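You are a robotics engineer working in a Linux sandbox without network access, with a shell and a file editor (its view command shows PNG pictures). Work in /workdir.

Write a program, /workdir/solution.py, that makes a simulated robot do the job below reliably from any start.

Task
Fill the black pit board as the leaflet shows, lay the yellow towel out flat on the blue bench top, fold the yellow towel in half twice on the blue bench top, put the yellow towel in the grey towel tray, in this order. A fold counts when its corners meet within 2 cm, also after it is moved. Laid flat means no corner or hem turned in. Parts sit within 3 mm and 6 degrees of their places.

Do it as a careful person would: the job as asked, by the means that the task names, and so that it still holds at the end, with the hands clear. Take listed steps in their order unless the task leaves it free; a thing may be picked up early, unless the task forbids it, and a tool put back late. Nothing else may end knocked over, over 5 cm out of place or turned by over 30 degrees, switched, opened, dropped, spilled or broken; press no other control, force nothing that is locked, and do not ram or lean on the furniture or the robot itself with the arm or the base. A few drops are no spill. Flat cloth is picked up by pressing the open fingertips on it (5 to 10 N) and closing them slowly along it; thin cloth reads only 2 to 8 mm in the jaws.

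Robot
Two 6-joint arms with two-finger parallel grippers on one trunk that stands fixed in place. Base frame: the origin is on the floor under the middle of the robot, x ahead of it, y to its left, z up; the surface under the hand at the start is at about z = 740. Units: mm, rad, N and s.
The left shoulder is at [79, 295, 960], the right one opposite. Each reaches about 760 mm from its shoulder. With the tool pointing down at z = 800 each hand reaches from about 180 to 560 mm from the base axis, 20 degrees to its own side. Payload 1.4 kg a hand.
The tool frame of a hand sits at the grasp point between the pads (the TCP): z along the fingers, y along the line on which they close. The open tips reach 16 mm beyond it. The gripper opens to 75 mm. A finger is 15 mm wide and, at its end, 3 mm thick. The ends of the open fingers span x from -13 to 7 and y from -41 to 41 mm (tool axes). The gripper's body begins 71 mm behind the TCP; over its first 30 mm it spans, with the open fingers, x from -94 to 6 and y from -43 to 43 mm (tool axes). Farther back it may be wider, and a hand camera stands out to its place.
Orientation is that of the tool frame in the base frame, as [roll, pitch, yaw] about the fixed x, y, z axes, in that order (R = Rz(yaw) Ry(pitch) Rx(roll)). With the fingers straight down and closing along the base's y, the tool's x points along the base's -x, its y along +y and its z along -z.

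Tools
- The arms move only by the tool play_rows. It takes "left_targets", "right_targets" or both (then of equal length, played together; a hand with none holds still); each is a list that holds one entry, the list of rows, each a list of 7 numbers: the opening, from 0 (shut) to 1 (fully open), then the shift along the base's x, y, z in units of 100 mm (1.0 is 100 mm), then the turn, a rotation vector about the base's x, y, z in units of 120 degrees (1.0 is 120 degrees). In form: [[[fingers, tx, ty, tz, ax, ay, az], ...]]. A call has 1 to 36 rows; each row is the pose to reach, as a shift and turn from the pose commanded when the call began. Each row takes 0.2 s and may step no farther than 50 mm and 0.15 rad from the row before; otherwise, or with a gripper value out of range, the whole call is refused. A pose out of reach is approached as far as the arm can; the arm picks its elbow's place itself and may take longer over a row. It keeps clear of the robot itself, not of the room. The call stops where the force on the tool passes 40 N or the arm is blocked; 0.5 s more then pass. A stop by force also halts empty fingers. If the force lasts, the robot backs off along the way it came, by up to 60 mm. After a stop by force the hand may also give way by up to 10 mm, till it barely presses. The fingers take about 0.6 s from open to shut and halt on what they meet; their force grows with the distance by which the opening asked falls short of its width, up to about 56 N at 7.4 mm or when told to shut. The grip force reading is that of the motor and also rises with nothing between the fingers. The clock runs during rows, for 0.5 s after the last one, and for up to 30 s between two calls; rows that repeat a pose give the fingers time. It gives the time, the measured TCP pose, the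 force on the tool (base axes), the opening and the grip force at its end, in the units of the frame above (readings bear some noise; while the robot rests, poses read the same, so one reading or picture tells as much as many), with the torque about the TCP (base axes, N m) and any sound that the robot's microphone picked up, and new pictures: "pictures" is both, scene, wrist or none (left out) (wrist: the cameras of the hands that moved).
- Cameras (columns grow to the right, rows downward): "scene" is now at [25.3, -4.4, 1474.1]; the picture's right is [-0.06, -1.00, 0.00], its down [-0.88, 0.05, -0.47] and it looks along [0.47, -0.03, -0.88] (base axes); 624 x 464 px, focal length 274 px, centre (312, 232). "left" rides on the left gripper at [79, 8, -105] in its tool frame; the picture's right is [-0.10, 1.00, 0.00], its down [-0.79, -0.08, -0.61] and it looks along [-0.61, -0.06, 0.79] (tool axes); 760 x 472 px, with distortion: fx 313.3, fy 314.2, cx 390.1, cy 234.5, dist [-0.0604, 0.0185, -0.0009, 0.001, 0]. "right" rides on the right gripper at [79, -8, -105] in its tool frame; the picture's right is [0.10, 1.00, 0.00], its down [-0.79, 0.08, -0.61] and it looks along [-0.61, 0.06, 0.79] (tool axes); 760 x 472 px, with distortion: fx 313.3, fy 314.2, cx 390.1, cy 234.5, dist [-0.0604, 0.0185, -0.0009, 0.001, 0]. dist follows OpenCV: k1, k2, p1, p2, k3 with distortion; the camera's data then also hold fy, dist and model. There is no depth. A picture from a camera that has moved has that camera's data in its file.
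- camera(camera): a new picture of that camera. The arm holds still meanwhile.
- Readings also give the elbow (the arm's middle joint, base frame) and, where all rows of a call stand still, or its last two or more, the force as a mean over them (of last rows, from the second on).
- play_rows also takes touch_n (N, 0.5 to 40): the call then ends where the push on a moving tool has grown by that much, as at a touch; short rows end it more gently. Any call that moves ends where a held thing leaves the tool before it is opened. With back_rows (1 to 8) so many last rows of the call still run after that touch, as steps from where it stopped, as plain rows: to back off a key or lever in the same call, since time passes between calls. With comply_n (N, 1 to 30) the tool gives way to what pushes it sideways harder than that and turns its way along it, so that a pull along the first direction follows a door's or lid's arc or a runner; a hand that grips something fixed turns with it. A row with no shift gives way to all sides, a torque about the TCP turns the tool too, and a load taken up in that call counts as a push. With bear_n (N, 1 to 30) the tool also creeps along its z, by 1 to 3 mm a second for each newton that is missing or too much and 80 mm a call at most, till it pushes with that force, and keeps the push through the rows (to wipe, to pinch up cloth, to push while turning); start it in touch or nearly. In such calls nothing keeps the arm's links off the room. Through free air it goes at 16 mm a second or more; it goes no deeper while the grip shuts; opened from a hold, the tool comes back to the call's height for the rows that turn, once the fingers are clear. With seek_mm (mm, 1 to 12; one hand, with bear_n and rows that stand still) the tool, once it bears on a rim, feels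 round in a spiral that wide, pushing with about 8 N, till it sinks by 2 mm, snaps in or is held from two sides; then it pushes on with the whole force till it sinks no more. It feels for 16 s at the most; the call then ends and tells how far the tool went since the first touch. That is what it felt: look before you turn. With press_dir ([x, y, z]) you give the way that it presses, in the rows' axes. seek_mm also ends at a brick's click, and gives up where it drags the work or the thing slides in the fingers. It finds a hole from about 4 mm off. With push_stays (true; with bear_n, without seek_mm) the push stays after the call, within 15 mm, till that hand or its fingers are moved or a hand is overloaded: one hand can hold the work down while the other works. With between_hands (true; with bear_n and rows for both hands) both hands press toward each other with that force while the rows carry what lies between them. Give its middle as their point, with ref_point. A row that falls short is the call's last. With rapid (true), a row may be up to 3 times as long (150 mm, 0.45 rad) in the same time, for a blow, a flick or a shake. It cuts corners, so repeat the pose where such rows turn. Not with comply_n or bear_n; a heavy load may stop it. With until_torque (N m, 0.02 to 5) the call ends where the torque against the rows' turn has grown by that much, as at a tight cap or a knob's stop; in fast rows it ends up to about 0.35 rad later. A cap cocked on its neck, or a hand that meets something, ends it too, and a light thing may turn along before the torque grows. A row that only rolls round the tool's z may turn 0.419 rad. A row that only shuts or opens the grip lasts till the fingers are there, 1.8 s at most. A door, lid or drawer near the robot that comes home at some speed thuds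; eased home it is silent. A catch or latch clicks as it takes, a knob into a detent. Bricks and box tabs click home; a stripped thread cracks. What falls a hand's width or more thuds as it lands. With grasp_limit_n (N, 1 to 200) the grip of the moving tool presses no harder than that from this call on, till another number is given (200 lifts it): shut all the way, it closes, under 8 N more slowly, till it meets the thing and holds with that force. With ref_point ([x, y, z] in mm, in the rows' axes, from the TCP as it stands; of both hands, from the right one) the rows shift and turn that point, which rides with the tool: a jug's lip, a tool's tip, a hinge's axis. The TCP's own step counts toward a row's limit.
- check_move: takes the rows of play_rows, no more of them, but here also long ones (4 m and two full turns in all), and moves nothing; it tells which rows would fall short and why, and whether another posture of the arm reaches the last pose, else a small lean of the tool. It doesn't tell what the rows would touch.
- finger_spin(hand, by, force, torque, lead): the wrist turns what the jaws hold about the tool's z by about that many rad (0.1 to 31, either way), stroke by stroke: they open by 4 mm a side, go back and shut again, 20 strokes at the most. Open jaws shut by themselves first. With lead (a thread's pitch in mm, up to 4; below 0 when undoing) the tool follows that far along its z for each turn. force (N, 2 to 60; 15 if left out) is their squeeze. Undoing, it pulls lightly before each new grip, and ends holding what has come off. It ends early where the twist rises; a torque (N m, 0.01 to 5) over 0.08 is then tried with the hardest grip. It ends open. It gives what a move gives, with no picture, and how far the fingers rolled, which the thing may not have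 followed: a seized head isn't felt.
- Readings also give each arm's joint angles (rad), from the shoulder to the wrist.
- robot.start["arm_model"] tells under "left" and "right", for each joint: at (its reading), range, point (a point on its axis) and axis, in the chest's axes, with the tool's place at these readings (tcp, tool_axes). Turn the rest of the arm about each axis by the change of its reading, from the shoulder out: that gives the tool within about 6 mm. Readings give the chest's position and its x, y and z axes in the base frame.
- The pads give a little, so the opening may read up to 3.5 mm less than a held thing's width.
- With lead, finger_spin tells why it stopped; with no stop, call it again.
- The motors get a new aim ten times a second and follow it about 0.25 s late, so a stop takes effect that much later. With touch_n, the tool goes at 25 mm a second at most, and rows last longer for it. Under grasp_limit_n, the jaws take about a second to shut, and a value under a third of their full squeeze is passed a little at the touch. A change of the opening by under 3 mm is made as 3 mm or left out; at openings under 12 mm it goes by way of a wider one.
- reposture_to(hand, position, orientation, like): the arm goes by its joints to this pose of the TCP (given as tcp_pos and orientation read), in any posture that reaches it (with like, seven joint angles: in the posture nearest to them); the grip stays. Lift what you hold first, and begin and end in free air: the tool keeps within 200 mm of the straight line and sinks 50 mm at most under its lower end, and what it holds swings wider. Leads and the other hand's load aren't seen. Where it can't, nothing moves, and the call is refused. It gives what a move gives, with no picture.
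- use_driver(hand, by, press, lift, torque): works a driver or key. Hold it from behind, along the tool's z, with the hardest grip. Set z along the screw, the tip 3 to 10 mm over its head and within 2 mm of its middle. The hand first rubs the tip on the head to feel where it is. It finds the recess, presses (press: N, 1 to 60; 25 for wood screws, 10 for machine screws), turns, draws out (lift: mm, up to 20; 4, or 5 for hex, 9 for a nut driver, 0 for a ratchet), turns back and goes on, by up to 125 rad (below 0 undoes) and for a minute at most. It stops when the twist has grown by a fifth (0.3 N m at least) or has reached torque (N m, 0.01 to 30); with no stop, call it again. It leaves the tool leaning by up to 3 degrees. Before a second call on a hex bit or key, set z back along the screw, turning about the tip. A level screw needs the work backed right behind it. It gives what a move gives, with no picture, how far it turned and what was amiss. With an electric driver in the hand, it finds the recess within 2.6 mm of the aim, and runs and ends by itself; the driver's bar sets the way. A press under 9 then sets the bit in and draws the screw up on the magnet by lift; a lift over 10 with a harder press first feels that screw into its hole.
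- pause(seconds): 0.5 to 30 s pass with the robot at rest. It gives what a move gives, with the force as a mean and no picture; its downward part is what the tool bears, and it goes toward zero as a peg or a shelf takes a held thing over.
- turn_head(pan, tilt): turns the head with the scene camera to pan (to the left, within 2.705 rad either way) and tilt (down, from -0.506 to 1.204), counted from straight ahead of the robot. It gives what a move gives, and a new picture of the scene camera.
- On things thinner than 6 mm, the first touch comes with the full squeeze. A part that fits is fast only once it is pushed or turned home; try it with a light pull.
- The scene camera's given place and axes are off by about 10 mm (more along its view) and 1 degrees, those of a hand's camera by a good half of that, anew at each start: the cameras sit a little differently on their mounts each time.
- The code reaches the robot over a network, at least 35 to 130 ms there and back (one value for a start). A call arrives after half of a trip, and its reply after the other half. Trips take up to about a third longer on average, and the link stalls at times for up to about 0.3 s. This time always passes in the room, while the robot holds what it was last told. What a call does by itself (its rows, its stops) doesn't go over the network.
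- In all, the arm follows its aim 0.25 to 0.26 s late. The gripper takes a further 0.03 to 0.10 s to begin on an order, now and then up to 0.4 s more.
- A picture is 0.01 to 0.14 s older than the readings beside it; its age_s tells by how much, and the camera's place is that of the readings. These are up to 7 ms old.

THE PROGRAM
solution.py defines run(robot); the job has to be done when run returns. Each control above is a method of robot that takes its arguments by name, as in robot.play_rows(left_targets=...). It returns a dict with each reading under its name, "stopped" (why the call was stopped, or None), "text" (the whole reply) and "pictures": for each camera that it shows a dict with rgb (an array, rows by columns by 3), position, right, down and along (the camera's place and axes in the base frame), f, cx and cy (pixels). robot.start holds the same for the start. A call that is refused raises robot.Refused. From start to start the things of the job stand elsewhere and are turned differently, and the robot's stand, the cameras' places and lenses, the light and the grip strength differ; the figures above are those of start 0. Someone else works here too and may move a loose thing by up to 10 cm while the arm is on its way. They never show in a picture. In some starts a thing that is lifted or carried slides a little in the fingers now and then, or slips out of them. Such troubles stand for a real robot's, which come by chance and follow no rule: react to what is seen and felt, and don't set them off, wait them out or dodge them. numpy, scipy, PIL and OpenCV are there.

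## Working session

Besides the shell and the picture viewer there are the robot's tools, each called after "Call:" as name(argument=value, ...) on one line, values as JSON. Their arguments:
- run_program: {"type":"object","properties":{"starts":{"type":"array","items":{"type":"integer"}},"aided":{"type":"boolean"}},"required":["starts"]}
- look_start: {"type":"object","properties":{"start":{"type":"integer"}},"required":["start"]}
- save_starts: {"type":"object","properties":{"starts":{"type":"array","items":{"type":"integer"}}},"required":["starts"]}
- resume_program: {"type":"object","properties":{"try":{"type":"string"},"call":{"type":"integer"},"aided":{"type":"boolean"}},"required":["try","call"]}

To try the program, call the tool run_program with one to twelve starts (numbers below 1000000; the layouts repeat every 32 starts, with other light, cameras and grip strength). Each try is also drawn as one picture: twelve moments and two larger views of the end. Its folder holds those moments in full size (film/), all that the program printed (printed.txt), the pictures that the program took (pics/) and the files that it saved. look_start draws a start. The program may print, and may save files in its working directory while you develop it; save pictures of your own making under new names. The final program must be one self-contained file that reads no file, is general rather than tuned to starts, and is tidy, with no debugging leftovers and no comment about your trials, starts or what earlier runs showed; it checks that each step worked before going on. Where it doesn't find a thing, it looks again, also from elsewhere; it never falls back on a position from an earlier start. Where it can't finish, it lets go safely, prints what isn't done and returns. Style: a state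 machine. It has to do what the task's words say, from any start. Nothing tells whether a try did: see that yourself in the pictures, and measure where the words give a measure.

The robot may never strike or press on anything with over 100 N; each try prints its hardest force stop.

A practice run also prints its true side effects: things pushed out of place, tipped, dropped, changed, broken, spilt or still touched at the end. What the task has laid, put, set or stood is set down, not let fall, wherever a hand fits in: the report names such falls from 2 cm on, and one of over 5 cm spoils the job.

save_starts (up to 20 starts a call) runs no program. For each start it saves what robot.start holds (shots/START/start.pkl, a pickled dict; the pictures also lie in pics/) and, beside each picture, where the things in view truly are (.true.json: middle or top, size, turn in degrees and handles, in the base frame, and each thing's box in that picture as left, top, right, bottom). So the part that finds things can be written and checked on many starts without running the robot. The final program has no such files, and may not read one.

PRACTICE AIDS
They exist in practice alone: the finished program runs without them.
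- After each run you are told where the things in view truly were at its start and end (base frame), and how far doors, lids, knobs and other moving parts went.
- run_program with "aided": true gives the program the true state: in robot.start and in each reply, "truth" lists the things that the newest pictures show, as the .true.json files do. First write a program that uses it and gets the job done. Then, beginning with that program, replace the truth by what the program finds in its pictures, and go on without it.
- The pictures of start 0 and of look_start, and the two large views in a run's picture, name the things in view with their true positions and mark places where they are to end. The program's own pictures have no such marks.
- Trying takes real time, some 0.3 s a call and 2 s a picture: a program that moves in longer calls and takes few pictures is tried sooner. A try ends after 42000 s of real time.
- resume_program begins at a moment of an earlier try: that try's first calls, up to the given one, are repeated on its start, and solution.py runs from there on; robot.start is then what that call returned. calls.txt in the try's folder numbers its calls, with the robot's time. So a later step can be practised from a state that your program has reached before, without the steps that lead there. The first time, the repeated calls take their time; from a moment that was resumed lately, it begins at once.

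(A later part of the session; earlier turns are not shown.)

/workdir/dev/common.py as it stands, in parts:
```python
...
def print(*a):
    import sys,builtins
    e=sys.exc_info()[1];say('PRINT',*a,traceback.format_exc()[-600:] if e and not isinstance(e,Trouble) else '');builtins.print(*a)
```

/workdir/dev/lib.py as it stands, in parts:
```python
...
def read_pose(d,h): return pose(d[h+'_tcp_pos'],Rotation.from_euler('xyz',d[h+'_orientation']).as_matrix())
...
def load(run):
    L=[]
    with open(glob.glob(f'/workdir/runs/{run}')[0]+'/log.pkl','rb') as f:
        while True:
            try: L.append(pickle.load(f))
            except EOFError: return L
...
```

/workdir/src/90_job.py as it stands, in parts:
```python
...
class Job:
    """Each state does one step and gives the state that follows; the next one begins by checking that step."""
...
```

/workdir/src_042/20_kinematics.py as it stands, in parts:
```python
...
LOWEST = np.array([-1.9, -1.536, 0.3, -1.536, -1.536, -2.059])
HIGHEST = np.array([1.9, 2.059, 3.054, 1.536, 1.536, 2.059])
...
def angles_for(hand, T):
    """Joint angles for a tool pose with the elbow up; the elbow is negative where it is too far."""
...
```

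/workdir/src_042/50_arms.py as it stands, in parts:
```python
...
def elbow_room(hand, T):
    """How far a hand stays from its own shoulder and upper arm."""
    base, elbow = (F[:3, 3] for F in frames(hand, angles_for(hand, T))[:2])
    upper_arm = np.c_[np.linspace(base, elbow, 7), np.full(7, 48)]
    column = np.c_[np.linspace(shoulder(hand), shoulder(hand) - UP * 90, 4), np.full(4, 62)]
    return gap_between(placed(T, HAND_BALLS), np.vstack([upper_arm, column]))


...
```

```bash
cd /workdir; cat src/75_strokes.py dev/lib.py dev/hook.py; cat dev/short.py
```

```text
# ---------------------------------------------------------------- strokes: pinching the cloth and carrying it

PINCH_LEANS = {-30: 0, -15: 0, 0: 0, 15: 0, 25: 0, 35: 0.2, 42: 1.2}  # the wrist yields when it presses aslant
CARRY_STYLES = np.array(list(itertools.product(range(-60, 61, 12), (*PINCH_LEANS, 52, 65), range(-45, 46, 15))))
WITHDRAWAL = pose([0, 0, -45])
EMPTY = 1.0  # jaws that read less than this hold nothing

Stop = collections.namedtuple("Stop", "point heading roll", defaults=(0.0,))
Route = collections.namedtuple("Route", "cost paths")


class Manner(typing.NamedTuple):
    """How to make a stroke. Between its first two stops the jaws close on the bench. Angles are in degrees."""

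    openings: tuple  # at these two stops
    rolls: tuple  # likewise
    lean: float
    bite: tuple  # the least and the most that the jaws may read with the right layers between them
    release: float  # the opening for letting go
    free: bool = False  # whether the hand may turn and tilt as suits the arm, once it holds


def tips_at(point, heading, lean, roll=0.0):
    """The tool pose that has the foremost edge of the fingertips at a point."""
    turn = rz(heading) @ rx(roll) @ ry(math.pi - lean)
    return pose(point, turn) @ pose([-6.5 * np.clip(lean / rad(15), -0.85, 1), 0, -16.2])


def skid(arm, T):
    """How far the fingertips slide outwards when they bear on the bench, because the joints are soft."""
    return 3.0 * give_of(arm.hand, arm.angles_at(T)) * [1, 1, 0]


def scoop(edge, outward, manner):
    """The first two stops for taking an edge: one finger pins the cloth, the other sweeps it up from outside."""

    def half_span(opening, roll):
        return opening / 2 * (UP * math.sin(roll) - outward * math.cos(roll))

    jaws = list(zip(manner.openings, np.radians(manner.rolls)))
    pin = edge + 8 * outward + UP + 2 * half_span(*jaws[0])
    return [Stop(pin - half_span(opening, roll), bearing(outward) - math.pi / 2, -roll) for opening, roll in jaws]


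def cheapest(routes):
    return min(filter(None, routes), key=lambda route: route[0], default=None)


def part_of(paths, first, last=None):
    return {arm: path[first:last] for arm, path in paths.items()}


class Ground:
    """A map of how far each spot of the bench top lies from things, from the edges and from the head's blind zone."""

    CELL, LOW = 3.0, np.array([100.0, -900.0])

    def __init__(self, scene, things):
        x, y = np.mgrid[0:300, 0:600] * self.CELL + self.LOW[:, None, None]
        low, high = scene.bounds()
        free = ((x > max(low[0] - 6, 180)) & (x < high[0]) & (y > low[1]) & (y < high[1])).astype(np.uint8)
        for solids, T in things:
            cells = self.cells(apply(T, np.vstack([solid.points for solid in solids])))
            cv2.fillConvexPoly(free, cv2.convexHull(cells[:, ::-1].astype(np.int32)), 0)
        self.map = self.CELL * (cv2.distanceTransform(free, cv2.DIST_L2, 5) - cv2.distanceTransform(1 - free, cv2.DIST_L2, 5))

    def cells(self, points):
        return np.clip(((points[..., :2] - self.LOW) / self.CELL).round().astype(int), 0, [299, 599])

    def room(self, middles, turn, length, width):
        """The least clearance round rectangles whose length lies along a direction."""
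        share = np.linspace(-0.5, 0.5, 16)
        rim = np.array([(s * length, e * width, 0) for a in share for b in (-0.5, 0.5) for s, e in ((a, b), (b, a))])
        cells = self.cells(np.asarray(middles)[..., None, :] + rim @ rz(turn).T)
        return self.map[cells[..., 0], cells[..., 1]].min(-1)


class Stroker:
    """Finds hand poses for the stops of a stroke, and makes the stroke."""

    def __init__(self, mover):
        self.mover, self.rig, self.scene, self.arms = mover, mover.rig, mover.scene, mover.arms
        self.pinching, self.doubted = {}, None

    def route(self, arm, stops, manner, mate=None, but=()):
        """The cheapest Route of an arm through some stops, clear of the other arm's balls at each; or None."""
        clearance = self.mover.room(arm, self.scene.heap, *but, other=False)

        def pose_at(k, style):
            point, heading, roll = stops[k]
            roll = roll * math.copysign(1, 90 - style[0]) + rad(style[2])
            return tips_at(point, heading + rad(style[0]), rad(style[1]), roll)

        def awkwardness(style, first, last):
            cost = 0.0
            if any(strain(arm, pose_at(k, style)) == math.inf for k in range(first, last + 1)):
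                return math.inf
            for k in range(first, last + 1):
                T, width = pose_at(k, style), manner.release if k else manner.openings[0]
                poses = [T] + [shifted(T, UP * 45)] * (k == 0) + [T @ WITHDRAWAL] * (k == len(stops) - 1)
                apart = gap_between(arm.balls(T, width), mate[k]) - ARMS_APART if mate else math.inf
                room = min(apart, *(clearance(P, width, True) for P in poses))
                cost += (max(strain(arm, P) for P in poses) + crowding(room - 5)) / (3 if k else 1)
            return cost

        def styles_for(side):
            fixed = 2 if manner.free else len(stops)
            leans = [(c + 0.03 * abs(lean - manner.lean), np.array([side, lean, 0])) for lean, c in PINCH_LEANS.items()]
            leans = [(c + self.mover.whim(pose_at(0, style)), style) for c, style in leans]
            best = least_costly(leans, lambda choice: awkwardness(choice[1], 0, fixed - 1))
            if not best:
                return None
            cost, styles = best[0], [best[1]] * fixed
            options = CARRY_STYLES + [side, 0, 0]
            for k in range(fixed, len(stops)):
                changes = (norm(options - styles[-1], axis=1) / 70) ** 2
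                twists = (norm(options - styles[0], axis=1) / 55) ** 2 * (k / len(stops)) ** 4
                best = least_costly(zip(changes + twists, options), lambda choice: awkwardness(choice[1], k, k))
                if not best:
                    return None
                cost, styles = cost + best[0], styles + [best[1]]
            return cost, styles

        best = cheapest(map(styles_for, (0, 180)))
        return best and Route(best[0], {arm: [pose_at(k, style) for k, style in enumerate(best[1])]})

    def plan(self, strokes, manner, but=()):
        """The cheapest Route for one or two arms, each with some (cost, stops) to choose from; or None."""
        whole, mate = Route(0.0, {}), None
        for arm, choices in strokes.items():
            best = None
            for cost, stops in sorted(choices, key=lambda choice: choice[0]):
                route = (not best or cost < best.cost) and self.route(arm, stops, manner, mate, but)
                best = cheapest([best, route and Route(cost + route.cost, route.paths)])
            if not best:
                return None
            whole = Route(whole.cost + best.cost, whole.paths | best.paths)
            mate = [arm.balls(T, manner.openings[0]) for T in best.paths[arm]]
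        return whole

    def solo(self, choices, manner, but=()):
        """The cheapest Route for either arm alone, or None."""
        return cheapest(self.plan({arm: choices}, manner, but) for arm in self.arms.values())

    def displacement(self, arm, point, reach=60):
        """How far the towel's rim round a point lies from where the head saw it, by the hand's picture; or None."""
        view, slack, cell = self.rig.hand_view(arm), 10, 2.5
        plan = Plan(view, point - reach, point + reach, BENCH + 4, cell)
        free = unhidden(view, view.things + gripper(self.mover.other(arm).T, self.mover.other(arm).width))
        valid = ((plan.of(free) > 0.5) & plan.seen).astype(np.float32)
        seen = plan.of(yellow(view).astype(np.float32)) > 0.5
        expected = np.zeros(np.array(valid.shape) + 2 * slack, np.float32)
        cells = (self.scene.towel.rim[:, :2] - plan.low) / cell + slack
        cv2.fillPoly(expected, [(cells[:, ::-1] * 16).round().astype(np.int32)], 1, shift=4)
        wrong = cv2.matchTemplate(expected, valid * (1 - 2 * seen).astype(np.float32), cv2.TM_CCORR) + (valid * seen).sum()
        shifts = -cell * (np.moveaxis(np.indices(wrong.shape), 0, 2) - slack)
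        k = np.unravel_index((wrong + 0.1 * (shifts**2).sum(2)).argmin(), wrong.shape)
        return np.r_[shifts[k], 0], wrong[k] / (valid.sum() + 100)

    def approach(self, goals, manner):
        """Bring the open fingertips to just over their places, and see that the towel still lies there.

        The head has the last word where it sees the towel unchanged after a doubt.
        """
        middle = self.scene.towel.middle
        for k, (arm, T) in enumerate(list(goals.items())[:: (-1) ** self.mover.misses]):
            arm.opening = manner.openings[0]
            self.mover.travel(arm, shifted(T, UP * 45), margin=18, but=(self.scene.heap,), alone=k == 0)
        for arm, T in goals.items():
            shift, mismatch = self.displacement(arm, T[:3, 3])
            if (norm(shift) > 20 or mismatch > 0.25) and (self.doubted is None or norm(self.doubted - middle) > 5):
                self.doubted = middle
                raise Trouble("the towel is not where it was seen")
        for height in (20, 11):
            self.rig.settle({arm: shifted(T, UP * height) for arm, T in goals.items()}, tries=1)

    def sweep_shut(self, paths, manner):
        """Close the jaws on the bench from the first pose of each path to the second, and then shut them."""
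        rows = {}
        for arm, (start, end, *_) in paths.items():
            lag = arm.true(arm.aim)[:3, 3] - start[:3, 3]
            shifts = lag - np.outer([0.4, 0.8, 1, 1, 1, 1, 1], skid(arm, start))
            rows[arm] = [arm.reading_at(shifted(T, shift)) for T, shift in zip(line(start, end, 7), shifts)]
            arm.opening = manner.openings[1]
        widths = np.linspace(*manner.openings, 8)[1:]
        self.rig.send(rows, {arm: widths for arm in paths}, bear_n=5, press_dir=[0, 0, -1])
        self.rig.grip({arm: 0 for arm in paths}, bear_n=5, press_dir=[0, 0, -1])

    def pinch(self, route, manner):
        """Take the towel at the start of a Route and raise it a little; gives the rest of its paths."""
        if not route:
            raise Trouble("the towel is out of reach")
        paths = route.paths
        self.approach({arm: path[0] for arm, path in paths.items()}, manner)
        self.pinching = paths
        self.rig.press(paths, 5, 5)
        self.sweep_shut(paths, manner)
        bitten = all(manner.bite[0] < arm.width < manner.bite[1] for arm in paths)
        self.rig.lift({arm: UP * 35 + skid(arm, path[0]) for arm, path in paths.items()})
        if not bitten or any(arm.width < EMPTY for arm in paths):
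            self.release(manner.openings[0])
            raise Trouble("a pinch has not taken the layers it should")
        return part_of(paths, 2)

    def carry(self, paths, speed=0.4, rest=0):
        """Follow paths in step, by straight lines."""
        lines = {arm: [T for A, B in zip([arm.T] + path, path) for T in line(A, B, 4)] for arm, path in paths.items()}
        if self.rig.play(lines, speed, rest, trust=0.7) or any(arm.width < EMPTY for arm in paths):
            raise Trouble("the towel has slipped or caught on something")

    def lay(self, paths, manner):
        """Carry the cloth to just the place where the paths end, and let it go."""
        self.carry(paths)
        self.rig.settle({arm: path[-1] for arm, path in paths.items()}, tries=1, speed=0.3)
        self.release(manner.release)

    def trail(self, route, manner):
        """Make a stroke whose end need not be exact."""
        self.carry(self.pinch(route, manner), 0.5)
        self.release(manner.release)

    def set_down(self):
        """End a stroke that went wrong: at its end if the cloth has slipped, else back where it began."""
        if self.pinching:
            passed = max(np.argmin([strides(arm.T, T) for T in path]) for arm, path in self.pinching.items())
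            way = 1 if any(arm.width < EMPTY for arm in self.pinching) else -1
            paths = {arm: [shifted(T, UP * 10) for T in path[passed::way]] for arm, path in self.pinching.items()}
            try:
                self.rig.play(paths, 0.4, trust=1.0)
            finally:
                self.release(40)

    def release(self, opening):
        """Open the jaws and draw the fingers out of the cloth."""
        arms, self.pinching = self.pinching, {}
        self.rig.grip({arm: opening for arm in arms}, 2)
        paths = {}
        for arm in arms:
            free = within_reach(arm, arm.T, shifted(arm.T @ WITHDRAWAL, UP * 5))
            paths[arm] = line(arm.T, free, 4) + line(free, within_reach(arm, free, shifted(free, UP * 40)), 4)
        self.rig.play(paths, 0.3, trust=1.0)
import glob, pickle, json, time, os, sys
for _f in sorted(glob.glob('/workdir/src/[0-9]*.py')):
    exec(compile(open(_f).read(), _f, 'exec'))
np.set_printoptions(precision=2, suppress=True, linewidth=170)
def given(pic): return pose(pic['position'], Rotation.from_matrix(np.array([pic['right'],pic['down'],pic['along']]).T).as_matrix())
def read_pose(d,h): return pose(d[h+'_tcp_pos'],Rotation.from_euler('xyz',d[h+'_orientation']).as_matrix())
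def draw(view, fits, scale=2, crop=True):
    im=cv2.resize(view.rgb[...,::-1].astype(np.uint8),None,fx=scale,fy=scale,interpolation=cv2.INTER_CUBIC); allp=[]
    for f in fits:
        for v,o,uv,cl in f.edges:
            if v is not view: continue
            pr=v.project(apply(f.T,o.points)); ok=(abs(((pr-uv)*o.normal).sum(1))<1.2)&(cl>0); allp.append(pr)
            for p,k in zip(pr,ok): cv2.circle(im,tuple(np.round(((p+.5)*scale-.5)*4).astype(int).tolist()),4,(0,255,0) if k else (255,0,255),-1,cv2.LINE_AA,2)
    if crop and allp and len(np.vstack(allp)):
        a=np.vstack(allp);lo=np.maximum((a.min(0)-15)*scale,0).astype(int);hi=((a.max(0)+15)*scale).astype(int);im=im[lo[1]:hi[1],lo[0]:hi[0]]
    return im[::-1,::-1].copy() if view.size[0]==760 else im
def sheet(ims,out,cols,w,h):
    rows=-(-len(ims)//cols);M=np.zeros((rows*h,cols*w,3),np.uint8)
    for k,i in enumerate(ims):
        s=min(w/i.shape[1],h/i.shape[0]);i=cv2.resize(i,(max(1,int(i.shape[1]*s)),max(1,int(i.shape[0]*s))),interpolation=cv2.INTER_AREA if s<1 else cv2.INTER_CUBIC)
        M[k//cols*h:k//cols*h+i.shape[0],k%cols*w:k%cols*w+i.shape[1]]=i
    cv2.imwrite(out,M)
def hull_dist(view,solid_pts,T,uv_flat):
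    l=apply(inv(view.T)@T,solid_pts);f=l[:,:2]/l[:,2:]*view.focal[0]
    r=cv2.convexHull(f.astype(np.float32),returnPoints=False).ravel();a=f[r];n=unit(np.roll(a,-1,0)-a)[:,::-1]*[1,-1]
    return (uv_flat@n.T-(a*n).sum(1)).max(1)
def flat_of(view,uv):
    l=view.rays(uv)@view.T[:3,:3];return l[:,:2]/l[:,2:]*view.focal[0]
def finger_solids(w): return [Solid(p.points+[0,s*w/2,0],BLACK) for s in (1,-1) for p in FINGERS[s]]+PALM
def mount_of(h,pics):
    """camera pose in the tool frame from pictures of equal opening"""
    V=[View(p,CAMERA_MOUNT[h]) for p,w in pics];S=finger_solids(pics[0][1])
    G=[pose(-CAMERA_MOUNT[h][:3,2]*d) for d in range(-30,36,5)]
    T0=max((slide(v,S,G,50,behind=ANY_BACKDROP)[0] for v in V[:3]),key=lambda a:a[0])[1]
    f=Fit(V,S,pose(T0[:3,3]),[8,8,10,.3,.3,.3],prior=np.eye(4),reaches=(12,8,5,3,2),behind=ANY_BACKDROP)
    return inv(f.T)@CAMERA_MOUNT[h],f
def load(run):
    L=[]
    with open(glob.glob(f'/workdir/runs/{run}')[0]+'/log.pkl','rb') as f:
        while True:
            try: L.append(pickle.load(f))
            except EOFError: return L
def track(run,h,lo,hi):
    """integrated command vs reading"""
    L=load(run);s=int(run.split('start')[1])%32;C=None
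    for n,(c,k,r,st) in enumerate(L,1):
        if h+'_tcp_pos' not in r: continue
        rd=read_pose(r,h)
        if C is None: C=read_pose(pickle.load(open(f'/workdir/shots/{s}/start.pkl','rb')),h)
        rows=k.get(h+'_targets',[[]])[0];step=np.zeros(3)
        if rows: w=np.array(rows[-1]);step=w[1:4]*100;C=pose(C[:3,3]+step,rotm(w[4:]*rad(120))@C[:3,:3])
        if r.get('stopped'): C=rd
        if lo<=n<=hi: print(n,c[:4],len(rows),'t%.1f'%r['time'],'step',step.round(1),'read',rd[:3,3].round(1),'lag',(rd[:3,3]-C[:3,3]).round(1),'F',r[h+'_ft_force'],'w',r[h+'_gripper_width'],'STOP' if r.get('stopped') else '')
import pickle, time, traceback, os
np.set_printoptions(precision=1, suppress=True, linewidth=200)
_t0=time.time();_LOG=[];_NOW=[0.0];_TRUTH={};_LAST=[None]
def say(*a):
    with open('log.txt','a') as f: f.write(' '.join(map(str,('%4.0f %5.1f #%d'%(time.time()-_t0,_NOW[0],len(_LOG)),*a)))+'\n')
_call=Rig.call
def _logged(self,control,**k):
    r=_call(self,control,**k);_NOW[0]=r.get('time',_NOW[0])
    for t in r.get('truth',[]): _TRUTH.setdefault(t['name'],[]).append(t)
    _LOG.append(1);_LAST[0]=r
    with open('log.pkl','ab') as f: pickle.dump((control,k,r,{h:dict(T=a.T,aim=a.aim,mount=a.mount,width=a.width,hold=a.hold) for h,a in self.arms.items()}),f)
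    if r.get('stopped'): say('  stop:',r['stopped'])
    if 'leant' in r.get('text',''): say('  LEANT:',[l for l in r['text'].split('\n') if 'leant' in l])
    return r
Rig.call=_logged
DROP={460:(0,(-45,-2,35)),463:(2,None),466:(4,(45,0,30)),469:(6,None),471:(3,(7,-5,38)),472:(5,(12,-20,55))}
SPOIL={476:1,479:1,453:1,463:2}
STROKES_ALLOWED,SETBACKS_ALLOWED=(17 if START in SPOIL else 12),10
if START in DROP: UNCOVERINGS_ALLOWED=1
_lower=Handler.lower
def _drop(H,arm,goal):
    k,where=DROP.get(START,(None,None));p=arm.held
    if k is not None and p is H.scene.parts[k]:
        del DROP[START]
        if where:
            base=apply(inv(H.scene.board.T),(goal@arm.hold)[:3,3]);to=np.array(where,float)+[0,0,PLATE]
            if k in(3,5): to[:2]+=base[:2]
            H.rig.settle({arm:shifted(goal,UP*45)},tries=1);H.rig.settle({arm:shifted(goal,H.scene.board.T[:3,:3]@(to-base))},tries=1)
        H.rig.grip({arm:p.width+12},grasp_limit_n=200);H.rig.lift({arm:UP*(p.clear if isinstance(p,Pen) else 30)});H.rig.grip({arm:0});H.rig.hand_view(arm)
        raise Trouble('DROPPED')
    return _lower(H,arm,goal)
Handler.lower=_drop
def _where(H,r,p):
    B=H.scene.board.T
    return p.name,'seat' if p.seat is not None else None if p.T is None else (p.floor,apply(inv(B),p.middle()).round(),round(p.T[2,2],1)),[(apply(inv(B),t['centre']).round(),t['tilt']) for t in _LAST[0].get('truth',[]) if t['name'].endswith(p.name)]
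traced(Handler,'search_board',_where);traced(Spreader,'shake_out')
_give=Job.give_up
def _skip(J):
    if J.stage==J.find_part and J.part:
        say('SKIPPED',J.part.name);J.free_hands();J.scene.parts.remove(J.part);J.setbacks=J.mover.misses=0;return J.find_part
    return _give(J)
_skip.__name__='give_up';Job.give_up=_skip
_see=Job.see_towel
def _spoil(J):
    r=_see(J)
    if SPOIL.get(START)==J.folds: del SPOIL[START];say('SPOIL');return J.shake_out
    return r
_spoil.__name__='see_towel';Job.see_towel=_spoil
```

```bash
cd /workdir; cat src/50_arms.py; grep -n "Setback\|clear" runs/042_start497/log.txt | head -5; tail -30 runs/042_start497/log.txt | cut -c1-220
```

```text
# ---------------------------------------------------------------- the arms and their motion

FULL_OPENING = 75.0
JOINT_WEIGHTS = np.array([3.0, 3.0, 2.5, 1.5, 1.0, 0.8])


def finger_points():
    """Points on the left finger's skin, with its pad at y = 0."""
    points = []
    for z in (16, 10, 3, -5, -14, -24, -35, -46, -58, -70):
        edge, thin = (np.interp(-z, (-16, 2.4, 27, 55), v) for v in ((-5.5, -21, -43, -58), (2, 4.2, 10, 20)))
        thick = np.interp(-z, (-16, 12, 48), (3, 7, 22))
        shares = np.linspace(0, 1, 2 + int((8 - edge) / 14))
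        points += [[edge + s * (8 - edge), thin + s * (thick - thin), z, 0] for s in shares]
        points += [[edge, 0, z, 0], [8, 0, z, 0]]
    return np.array(points, float)


FINGER_BALLS = finger_points()
HAND_BALLS = np.array(
    [[x, y, -87, 21] for x in (-78, -44, -10) for y in (-27, 0, 27)]
    + [[-44, 0, -125, 47], [-44, 0, -166, 50], [25, 0, -115, 16], [55, 0, -115, 16], [87, 0, -115, 22]],
    float,
)


def hand_balls(width):
    finger = FINGER_BALLS + [0, width / 2, 0, 0]
    return np.vstack([finger, finger * [1, -1, 1, 1], HAND_BALLS])


def placed(T, balls):
    """Balls, given as rows of x, y, z and radius, moved by T."""
    return np.c_[apply(T, balls[:, :3]), balls[:, 3]]


def gap(balls, things, most=80.0):
    """The least distance between some balls and (solids, pose) pairs."""
    for solids, T in things:
        local = (balls[:, :3] - T[:3, 3]) @ T[:3, :3]
        low, high = (local - balls[:, 3:]).min(0), (local + balls[:, 3:]).max(0)
        for solid in solids:
            if np.maximum(low - solid.high, solid.low - high).max() < most:
                outside = (local @ solid.planes[:, :3].T + solid.planes[:, 3]).max(1)
                most = min(most, (outside - balls[:, 3]).min())
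    return most


def gap_between(balls, others):
    return (cdist(balls[:, :3], others[:, :3]) - balls[:, 3:] - others[:, 3]).min()


def elbow_room(hand, T):
    """How far a hand stays from its own shoulder and upper arm."""
    base, elbow = (F[:3, 3] for F in frames(hand, angles_for(hand, T))[:2])
    upper_arm = np.c_[np.linspace(base, elbow, 7), np.full(7, 48)]
    column = np.c_[np.linspace(shoulder(hand), shoulder(hand) - UP * 90, 4), np.full(4, 62)]
    return gap_between(placed(T, HAND_BALLS), np.vstack([upper_arm, column]))


def between(A, B, share):
    turn = rotm(share * rotvec(B[:3, :3] @ A[:3, :3].T))
    return pose(A[:3, 3] + share * (B[:3, 3] - A[:3, 3]), turn @ A[:3, :3])


def strides(A, B):
    """How many rows at full speed lie between two poses."""
    d = offset(A, B)
    return max(norm(d[:3]) / 45, norm(d[3:]) / 0.135)


def line(A, B, steps=8):
    return [between(A, B, share) for share in np.linspace(0, 1, steps + 1)[1:]]


class Arm:
    """What an arm reads and was told, how its true pose differs from that, and what it holds."""

    def __init__(self, hand, reply):
        self.hand = hand
        self.offsets, self.sag, self.shift = np.zeros(6), np.full(3, rad(0.3)), np.zeros(3)
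        self.mount = CAMERA_MOUNT[hand]
        self.opening, self.held, self.hold, self.measures = FULL_OPENING, None, None, []
        self.note(reply)
        self.aim = self.read

    def note(self, reply):
        turn = Rotation.from_euler("xyz", reply[self.hand + "_orientation"]).as_matrix()
        self.read = pose(reply[self.hand + "_tcp_pos"], turn)
        self.angles = angles_for(self.hand, self.read)
        self.width = reply[self.hand + "_gripper_width"]
        self.force = np.array(reply[self.hand + "_ft_force"])

    def slack(self, angles):
        """How far the true joint angles lie from the ones that are read."""
        return self.offsets + np.r_[0, self.sag * weight_torques(angles), 0, 0]

    def true(self, read):
        angles = angles_for(self.hand, read)
        return shifted(frames(self.hand, angles + self.slack(angles))[-1], self.shift)

    def angles_at(self, T):
        """The joint angles that are read at a true pose."""
        angles = angles_for(self.hand, shifted(T, -self.shift))
        return angles - self.slack(angles - self.slack(angles))

    def reading_at(self, T):
        return frames(self.hand, self.angles_at(T))[-1]

    @property
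    def T(self):
        return self.true(self.read)

    def leeway(self, T):
        """How far the joints are from their limits at a true pose (rad)."""
        angles = self.angles_at(T)
        return min((angles - LOWEST).min(), (HIGHEST - angles).min())

    def distance(self, T):
        """How far the joints have to turn to get to a pose."""
        return norm((self.angles_at(T) - self.angles) * JOINT_WEIGHTS)

    def sweep(self, A, B, steps=None):
        """The true poses on the way from A to B when all joints turn evenly."""
        a, b = (angles_for(self.hand, shifted(T, -self.shift)) for T in (A, B))
        shares = np.linspace(0, 1, 1 + (steps or max(2, math.ceil(abs(b - a) @ [16, 16, 12, 7, 5, 4]))))[1:]
        return [shifted(frames(self.hand, a + share * (b - a))[-1], self.shift) for share in shares]

    def balls(self, T, width=None, loaded=True):
        """Balls that cover the arm, and what it holds, at a true pose."""
        parts = [hand_balls(max(self.width, self.opening) if width is None else width)]
        if loaded and self.held is not None:
            parts.append(placed(self.hold, self.held.balls))
        angles = angles_for(self.hand, shifted(T, -self.shift))
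        base, elbow, wrist = (F[:3, 3] + self.shift for F in frames(self.hand, angles)[:3])
        links = [[*(elbow + s * (wrist - elbow)), 55] for s in (0, 0.25, 0.5, 0.75, 1)] + [[*(base + elbow) / 2, 55]]
        return np.vstack([placed(T, np.vstack(parts)), links])


class Rig:
    """Plays paths of true tool poses on the robot and takes its pictures."""

    def __init__(self, robot):
        self.robot = robot
        self.arms = {hand: Arm(hand, robot.start) for hand in SIDE}
        self.head_error = np.eye(4)

    def call(self, control, **arguments):
        try:
            reply = getattr(self.robot, control)(**arguments)
        except self.robot.Refused as refusal:
            raise Trouble(f"the robot refused a move: {refusal}")
        for arm in self.arms.values():
            if arm.hand + "_tcp_pos" in reply:
                arm.note(reply)
        return reply

    def play(self, paths, speed=1.0, rest=0, trust=0.0, **options):
        """Follow paths of equal length in step; tells whether the robot stopped short.

        With trust 1 the rows count from where the arms were read, which takes out their lag.
        """
        nodes = {}
        if any(arm.leeway(T) < -0.15 for arm in paths for T in paths[arm]):
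            raise Trouble("a pose is out of reach")
        for arm, path in paths.items():
            arm.aim = between(arm.aim, arm.read, trust)
            nodes[arm] = [arm.aim] + [arm.reading_at(T) for T in path]
        lengths = np.max([[strides(A, B) for A, B in zip(n, n[1:])] for n in nodes.values()], axis=0)
        run = np.r_[0, np.cumsum(lengths + 1e-6)]
        count = max(1, math.ceil(run[-1] / speed - 0.01))
        marks = np.linspace(0, 1, count + 1)[1:]
        if count > 2:
            marks = np.cumsum(np.r_[0.5, np.ones(count - 1), 0.5]) / count
        places = np.interp(np.r_[marks, np.ones(rest)] * run[-1], run, np.arange(len(run)))
        rows = {arm: [pose_along(n, place) for place in places] for arm, n in nodes.items()}
        for first in range(0, len(places), 36):
            if self.send({arm: r[first : first + 36] for arm, r in rows.items()}, **options):
                return True
        return False

    def send(self, rows, openings=None, **options):
        for arm, poses in rows.items():
            widths = openings[arm] if openings else [arm.opening] * len(poses)
            options[arm.hand + "_targets"] = [[as_row(arm.aim, T, w) for T, w in zip(poses, widths)]]
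        reply = self.call("play_rows", pictures="none", **options)
        stopped = reply["stopped"] or "out of reach" in reply["text"]
        for arm, poses in rows.items():
            arm.aim = arm.read if stopped else poses[-1]
        return stopped

    def straight(self, goals, speed=1.0, **options):
        return self.play({arm: line(arm.true(arm.aim), T) for arm, T in goals.items()}, speed, **options)

    def settle(self, goals, within=1.0, tries=3, speed=0.5):
        """Go straight to nearby poses and correct the lag of the soft joints."""
        for _ in range(tries):
            if all(norm(offset(arm.T, T) * [1, 1, 1, 60, 60, 60]) < within for arm, T in goals.items()):
                return
            if self.play({arm: line(arm.T, T) for arm, T in goals.items()}, speed, trust=1.0):
                raise Trouble("the arm met something")

    def grip(self, openings, rows=1, **options):
        """Set the jaws, in so many even steps."""
        steps = {arm: np.linspace(arm.opening, width, rows + 1)[1:] for arm, width in openings.items()}
        for arm, width in openings.items():
            arm.opening = width
        return self.send({arm: [arm.aim] * rows for arm in openings}, steps, **options)

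    def press(self, arms, force, rows, **options):
        """Creep down till the hands bear with a force; the aims are unknown until they lift again."""
        return self.send({arm: [arm.aim] * rows for arm in arms}, bear_n=force, press_dir=[0, 0, -1], **options)

    def ease_off(self, arm):
        """Take the load off a hand that presses, till it begins to rise."""
        height = arm.T[2, 3]
        for _ in range(6):
            if arm.T[2, 3] < height + 1:
                self.send({arm: [shifted(arm.aim, UP * 8)]})
        arm.aim = arm.read

    def lift(self, shifts):
        """Raise hands that press on something, and take the aims from where they come to rest."""
        starts = {arm: arm.true(arm.aim) for arm in shifts}
        self.play({arm: [within_reach(arm, T, shifted(T, shifts[arm]))] for arm, T in starts.items()}, 0.4)
        for arm in shifts:
            arm.aim = arm.read

    def hand_view(self, arm):
        picture = self.call("camera", camera=arm.hand)["pictures"][arm.hand]
        return View(picture, arm.T @ arm.mount, gripper(arm.T, arm.width))

    def head_view(self):
        picture = self.call("camera", camera="scene")["pictures"]["scene"]
        axes = Rotation.from_matrix(np.array([picture["right"], picture["down"], picture["along"]]).T).as_matrix()
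        return View(picture, pose(picture["position"], axes) @ self.head_error)


def within_reach(arm, start, goal):
    """The last pose on the straight line to a goal that the arm can take."""
    return [start, *itertools.takewhile(lambda T: arm.leeway(T) > -0.02, line(start, goal))][-1]


def pose_along(nodes, place):
    k = min(int(place), len(nodes) - 2)
    return between(nodes[k], nodes[k + 1], place - k)


def as_row(start, T, width):
    turn = rotvec(T[:3, :3] @ start[:3, :3].T) / rad(120)
    return [float(v) for v in (min(1, max(0, width / FULL_OPENING)), *(T[:3, 3] - start[:3, 3]) / 100, *turn)]


def parked(hand):
    """A pose in which the arm hides nothing of the bench from the head."""
    return tool([280, 300 * SIDE[hand], 1300], 0, rad(90))
68: 810 301.7 #252 seat TROUBLE there is no clear way for the arm
69: 810 301.7 #252 seat_part TROUBLE there is no clear way for the arm
70: 810 301.7 #252 PRINT Setback: there is no clear way for the arm. 
71: 811 301.7 #252 put_aside TROUBLE there is no clear way for the arm
72: 811 301.7 #252 recover TROUBLE there is no clear way for the arm
 814 301.7 #252 recover TROUBLE there is no clear way for the arm
 814 301.7 #252 PRINT Setback: there is no clear way for the arm. 
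 814 301.7 #252 put_aside TROUBLE there is no clear way for the arm
 814 301.7 #252 recover TROUBLE there is no clear way for the arm
 814 301.7 #252 PRINT Setback: there is no clear way for the arm. 
 815 301.7 #252 put_aside TROUBLE there is no clear way for the arm
 815 301.7 #252 recover TROUBLE there is no clear way for the arm
 815 301.7 #252 PRINT Setback: there is no clear way for the arm. 
 815 301.7 #252 put_aside TROUBLE there is no clear way for the arm
 815 301.7 #252 recover TROUBLE there is no clear way for the arm
 815 301.7 #252 PRINT Setback: there is no clear way for the arm. 
 816 301.7 #252 put_aside TROUBLE there is no clear way for the arm
 816 301.7 #252 recover TROUBLE there is no clear way for the arm
 816 301.7 #252 PRINT Setback: there is no clear way for the arm. 
 816 301.7 #252 put_aside TROUBLE there is no clear way for the arm
 816 301.7 #252 recover TROUBLE there is no clear way for the arm
 816 301.7 #252 PRINT Setback: there is no clear way for the arm. 
 817 301.7 #252 put_aside TROUBLE there is no clear way for the arm
 817 301.7 #252 recover TROUBLE there is no clear way for the arm
 817 301.7 #252 PRINT Setback: there is no clear way for the arm. 
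 817 301.7 #252 put_aside TROUBLE there is no clear way for the arm
 817 301.7 #252 recover TROUBLE there is no clear way for the arm
 817 301.7 #252 PRINT Setback: there is no clear way for the arm. 
 818 301.7 #252 put_aside TROUBLE there is no clear way for the arm
 818 301.7 #252 recover TROUBLE there is no clear way for the arm
 818 301.7 #252 PRINT Setback: there is no clear way for the arm. 
 818 301.7 #252 put_aside TROUBLE there is no clear way for the arm
 818 301.7 #252 PRINT Could not get clear: there is no clear way for the arm. 
 818 301.7 #252 PRINT Could not get clear: there is no clear way for the arm. 
 818 301.7 #252 PRINT Not done: the paint marker is not on the board; the pressure tester is not on the board; the towel is not folded twice; the towel is not in the tray, or the tray is not back in its place. 
```

```bash
cd /workdir; sed -n 55,68p runs/042_start497/log.txt | cut -c1-260; cat dev/common.py; cat > tmp/d497.py <<'P'
exec(open('/workdir/dev/lib.py').read())
L=load('042_start497')
for n in range(236,len(L)+1):
    c,k,r,st=L[n-1]
    print(n,c,[ (h,st[h]['T'][:3,3].round(),round(st[h]['width'],1)) for h in st], r.get('stopped'))
c,k,r,st=L[-1]
for h in st:
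    rd=read_pose(r,h); print(h,st[h]['T'].round(2),angles_for(h,rd).round(2),'elbow_room',elbow_room(h,rd), 'aim room',elbow_room(h,st[h]['aim']))
print(LOWEST,HIGHEST)
P
python tmp/d497.py
```

```text
 548 225.4 #187 bring_nearer 
 566 235.1 #195 pick r w12.1 hold [-13.8   0.   16.5] tilt 80.1
 622 253.8 #209 hand_over l w11.9 hold [ 7.   0.  57.8] tilt -10.3
 631 256.4 #211 sight_seat (True, 'l w11.9 hold [10.  -0.2 58.4] tilt -10.3', array([-5.5, 39.3, 84.5]))
 636 257.5 #213 sight_seat (True, 'l w11.9 hold [12.9 -0.3 58.9] tilt -10.3', array([-1.8, 43.8, 61. ]))
 640 258.4 #215 sight_seat (True, 'l w11.9 hold [12.9 -0.3 58.9] tilt -10.3', array([-1.5, 43.4, 52.3]))
 643 259.2 #217 sight_seat (True, 'l w11.9 hold [12.7 -0.3 59.1] tilt -10.3', array([ 2.3, 41.9, 53.2]))
 647 260.1 #219 sight_seat (True, 'l w11.9 hold [12.7 -0.7 59.1] tilt -10.3', array([-0.1, 42.5, 50.9]))
 667 265.0 #224 lower (np.float64(1.9), array([-2.4,  1.1,  5.2]))
 682 268.1 #228 seat ('valve tool', '')
 688 270.3 #230 locate ('paint marker', (array([ 278., -424.,  747.]), np.float64(0.0)), {})
 715 279.1 #237 pick r w13.7 hold [26.  -0.   6.8] tilt -99.0
 810 301.7 #252 hand_over l w13.8 hold [23.9 -0.  75.6] tilt -20.2
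 810 301.7 #252 seat TROUBLE there is no clear way for the arm
START=int((__import__('re').findall(r'start(\d+)',os.getcwd())+['0'])[0])
NAMES={'socket':'wheel nut socket'}
def truth_of(name,near):
    c=[t for k,v in _TRUTH.items() if k.endswith(name) for t in v[-6:] if 'centre' in t][::-1]
    return min(c,key=lambda t:round(norm(np.array(t['centre'][:2])-near[:2])/20),default=None)
def traced(cls,name,after=None):
    f=getattr(cls,name)
    def g(self,*a,**k):
        t=time.process_time()
        try: r=f(self,*a,**k)
        except Trouble as e: say(name,'TROUBLE',e);raise
        m=after(self,r,*a,**k) if after else ''
        if m is not None: say(name,m)
        return r
    g.__name__=name;setattr(cls,name,g)
def hold_text(arm):
    if arm.held is None: return 'empty'
    return '%s w%.1f hold %s tilt %.1f'%(arm.hand[0],arm.width,arm.hold[:3,3].round(1),np.degrees(np.arctan2(arm.hold[0,2],-arm.hold[2,2])))
def on_board(part):
    b=_TRUTH['black pit board'][-1];B=pose(at_height(b['centre'],BENCH),rz(rad(b['yaw'])));t=truth_of(part.name,apply(B,part.seat[:3,3]))
    return (apply(inv(B),t['centre'])-part.seat[:3,3]).round(1),t['tilt'],b['centre'],b['yaw']
def seat_note(H,r,arm):
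    p=H.scene.seated()[-1];return p.name,on_board(p) if _TRUTH else ''
traced(Handler,'locate',lambda H,r,p,a:(p.name,r and (p.middle().round(),round(p.T[2,2],1)),r and _TRUTH and (truth_of(p.name,p.middle()) or {}).get('centre')))
traced(Handler,'confirm',lambda H,r,p,a:None if r else 'FAILED')
traced(Handler,'bring_nearer');traced(Handler,'set_upright');traced(Handler,'put_aside')
traced(Handler,'pick',lambda H,r,a,p,s:hold_text(a))
traced(Handler,'hand_over',lambda H,r,g,t,l:hold_text(t))
traced(Handler,'sight_seat',lambda H,r,a:(r,hold_text(a),apply(inv(H.scene.board.T),a.held.T[:3,3]).round(1)))
traced(Handler,'lower',lambda H,r,a,g:(round(r,1),a.force))
traced(Handler,'seat',seat_note);traced(Mover,'find_board',lambda M,r,a:M.scene.board.spot())
_cal=calibrate
def calibrate(a,s):
    _cal(a,s);S=_J[0].scene
    say('calib',a.hand,[round(float(norm(offset(a.true(r)@rel,T)[:3])),1) for r,rel,T,w in s],a.shift,S.board.spot()[0],[p.name for p in S.parts if p.T is None])
_J=[];_ji=Job.__init__
def _init(s,r): _ji(s,r);_J.append(s)
Job.__init__=_init
traced(Handler,'astray',lambda H,r,p:[q.name for q in r]);traced(Handler,'at_home',lambda H,r,v,p:None if r is None or r>.6 else (p.name,round(r,2)));traced(Job,'recover');traced(Job,'get_ready');traced(Job,'seat_part',lambda J,r:None);traced(Job,'uncover_part')
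def print(*a):
    import sys,builtins
    e=sys.exc_info()[1];say('PRINT',*a,traceback.format_exc()[-600:] if e and not isinstance(e,Trouble) else '');builtins.print(*a)
236 play_rows [('left', array([514., 148., 877.]), 21.8), ('right', array([ 281., -386.,  760.]), 13.8)] None
237 play_rows [('left', array([514., 148., 877.]), 21.8), ('right', array([ 279., -385.,  783.]), 13.7)] None
238 camera [('left', array([514., 148., 877.]), 21.8), ('right', array([ 279., -385.,  783.]), 13.7)] None
239 play_rows [('left', array([514., 148., 877.]), 21.8), ('right', array([ 302., -122.,  832.]), 13.6)] None
240 camera [('left', array([514., 148., 877.]), 21.8), ('right', array([ 302., -122.,  832.]), 13.6)] None
241 play_rows [('left', array([339.,  11., 887.]), 38.9), ('right', array([ 302., -122.,  832.]), 13.6)] None
242 camera [('left', array([339.,  11., 887.]), 38.9), ('right', array([ 302., -122.,  832.]), 13.6)] None
243 play_rows [('left', array([332., -28., 865.]), 38.9), ('right', array([ 302., -122.,  832.]), 13.6)] None
244 camera [('left', array([332., -28., 865.]), 38.9), ('right', array([ 302., -122.,  832.]), 13.6)] None
245 play_rows [('left', array([324., -57., 853.]), 38.9), ('right', array([ 302., -122.,  832.]), 13.6)] None
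246 camera [('left', array([324., -57., 853.]), 38.9), ('right', array([ 302., -122.,  832.]), 13.6)] None
247 play_rows [('left', array([320., -76., 841.]), 38.9), ('right', array([ 302., -122.,  832.]), 13.6)] None
248 play_rows [('left', array([321., -76., 841.]), 38.9), ('right', array([ 302., -122.,  832.]), 13.6)] None
249 play_rows [('left', array([321., -77., 841.]), 13.8), ('right', array([ 302., -122.,  832.]), 13.6)] None
250 play_rows [('left', array([321., -77., 841.]), 13.8), ('right', array([ 301., -122.,  832.]), 37.6)] None
251 play_rows [('left', array([321., -77., 841.]), 13.8), ('right', array([ 315., -152.,  868.]), 37.6)] None
252 play_rows [('left', array([321., -77., 841.]), 13.8), ('right', array([ 331., -381., 1039.]), 37.6)] None
left [[ -0.91  -0.38  -0.17 321.13]
 [ -0.03   0.46  -0.89 -77.07]
 [  0.41  -0.8   -0.43 840.77]
 [  0.     0.     0.     1.  ]] [-0.63  0.74  2.02 -0.39  0.95 -1.25] elbow_room 202.13614704977545 aim room 201.32643519385306
right [[  -0.87   -0.01    0.5   330.83]
 [  -0.      1.      0.01 -380.82]
 [  -0.5     0.01   -0.87 1038.8 ]
 [   0.      0.      0.      1.  ]] [-0.41 -0.26  1.83  1.01 -0.25 -0.31] elbow_room 105.48435158279807 aim room 143.5460723823856
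[-1.9  -1.54  0.3  -1.54 -1.54 -2.06] [1.9  2.06 3.05 1.54 1.54 2.06]
```

```bash
cd /workdir; cat > dev/replay.py <<'P'
"""python dev/replay.py RUN N [srcdir] : replays the first N calls of a logged try, pickles the Job at the next call or at the first setback after it"""
import sys,glob,pickle,os
run,N=sys.argv[1],int(sys.argv[2]);SRC=sys.argv[3] if len(sys.argv)>3 else 'src'
for _f in sorted(glob.glob(f'/workdir/{SRC}/[0-9]*.py')): exec(compile(open(_f).read(),_f,'exec'))
L=[]
with open(f'/workdir/runs/{run}/log.pkl','rb') as f:
    while True:
        try: L.append(pickle.load(f))
        except EOFError: break
class Done(BaseException): pass
class R:
    class Refused(Exception): pass
    n=0
    start=pickle.load(open(f'/workdir/shots/{int(run.split("start")[1])%32}/start.pkl','rb'))
    def __getattr__(s,c):
        def f(**k):
            if R.n>=N: raise Done
            c0,k0,r,st=L[R.n];R.n+=1
            if c0!=c: print('DIVERGED',R.n,c0,c);raise Done
            return r
        return f
J=Job(R())
def stop(s): raise Done
if len(L)==N: Job.recover=lambda s,f=Job.recover:stop(s) if R.n>=N else f(s)
try: J.run()
except Done: pass
J.rig.robot=None;J.stage=J.stage.__name__
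pickle.dump(J,open(f'/workdir/tmp/job_{run}_{N}.pkl','wb'));print('saved',R.n)
P
(time OMP_NUM_THREADS=1 python dev/replay.py 042_start497 252 > tmp/r497.txt 2>&1 &) ; grep -n "socket" runs/042_start482/log.txt | cut -c1-200; sed -n '/#16[0-9]/,$p' runs/042_start482/log.txt | cut -c1-200 | head -40
```

```text
45: 430 190.4 #159 locate ('socket', (array([337., 418., 760.]), np.float64(1.0)), {})
53: 541 242.0 #193 locate ('socket', False, False)
60: 737 295.4 #224 locate ('socket', False, False)
67:1040 361.4 #255 locate ('socket', False, False)
74:1261 415.4 #286 locate ('socket', False, False)
83:1465 472.8 #316 locate ('socket', False, False)
90:1683 531.8 #347 locate ('socket', False, False)
91:1690 536.5 #349 PRINT Not done: the socket is not on the board; the valve tool is not on the board; the paint marker is not on the board; the pressure tester is not on the board; the towel is not f
 446 197.5 #167 pick l w31.6 hold [ 5.3  0.  45.6] tilt -10.1
 451 199.4 #168   stop: stopped in row 5 (left hand): the held thing left the tool; the commanded pose is now the measured one
 451 199.4 #168 seat TROUBLE the arm was stopped on its way
 451 199.4 #168 seat_part TROUBLE the arm was stopped on its way
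 451 199.4 #168 PRINT Setback: the arm was stopped on its way. 
 459 202.5 #171 find_board (array([486.4, 110.9, 740. ]), -1.2365061915671283)
 478 209.9 #177 recover 
 541 242.0 #193 locate ('socket', False, False)
 550 246.7 #195 displacement ('r', array([-2.5,  2.5]), 0.05)
 591 253.2 #200 shut CORNER [('r', [469, -177], '54/15/-9', '54/15/0', 'miss', [1, 0, -2], [0, 1, -3], 5.4)] was 
 602 254.5 #201 lifted [(5.4, [465, -180, 23])] 
 624 257.0 #204 carry ([('r', [543, -177, 38], array([2., 0., 6.]), 5.4)], '')
 624 257.0 #204 letgo [('r', [545, -176, 43], 5.4)] 
 654 263.6 #208 uncover_part 
 737 295.4 #224 locate ('socket', False, False)
 747 299.0 #226 displacement ('r', array([-5. , -2.5]), 0.01)
 794 306.9 #231 shut CORNER [('r', [654, -271], '16/35/9', '-41/35/0', 'miss', [1, 0, -2], [-2, -4, -9], 3.8)] was 
 806 308.2 #232 lifted [(3.5, [655, -272, 21])] 
 853 312.9 #235 carry ([('r', [567, -270, 40], array([ -3.,   1., -11.]), 3.2)], '')
 853 312.9 #235 letgo [('r', [564, -269, 28], 3.2)] 
 957 329.1 #239 uncover_part 
1040 361.4 #255 locate ('socket', False, False)
1054 366.0 #257 displacement ('r', array([ 7.5, 15. ]), 0.02)
1105 372.3 #262 shut CORNER [('r', [479, -153], '54/15/-9', '54/15/0', 'miss', [2, 1, -2], [-5, 1, -7], 3.8)] was 
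1119 373.8 #263 lifted [(3.8, [477, -152, 21])] 
1146 376.2 #266 carry ([('r', [541, -185, 38], array([ 3., -2.,  6.]), 3.8)], '')
1146 376.2 #266 letgo [('r', [544, -187, 44], 3.8)] 
1181 383.0 #270 uncover_part 
1261 415.4 #286 locate ('socket', False, False)
1271 419.3 #288 displacement ('r', array([-7.5, -5. ]), 0.0)
1340 430.1 #293 shut CORNER [('r', [631, -244], '15/35/9', '15/35/0', 'miss', [2, 0, -1], [4, -3, -9], 0.0)] was 
1351 431.5 #294 lifted [(0.0, [634, -245, 16])] 
1353 431.5 #295 letgo [('r', [634, -245, 16], 0.0)] 
1364 435.1 #297 pinch TROUBLE a pinch has not taken the layers it should
1364 435.1 #297 uncover_part TROUBLE a pinch has not taken the layers it should
1364 435.1 #297 PRINT Setback: a pinch has not taken the layers it should. 
1378 439.5 #300 recover 
1465 472.8 #316 locate ('socket', False, False)
1485 480.4 #318 displacement ('r', array([-2.5,  5. ]), 0.04)
1532 486.9 #323 shut CORNER [('r', [529, -100], '81/15/-9', '81/25/0', 'miss', [1, 1, 1], [-6, 0, -5], 3.8)] was 
```

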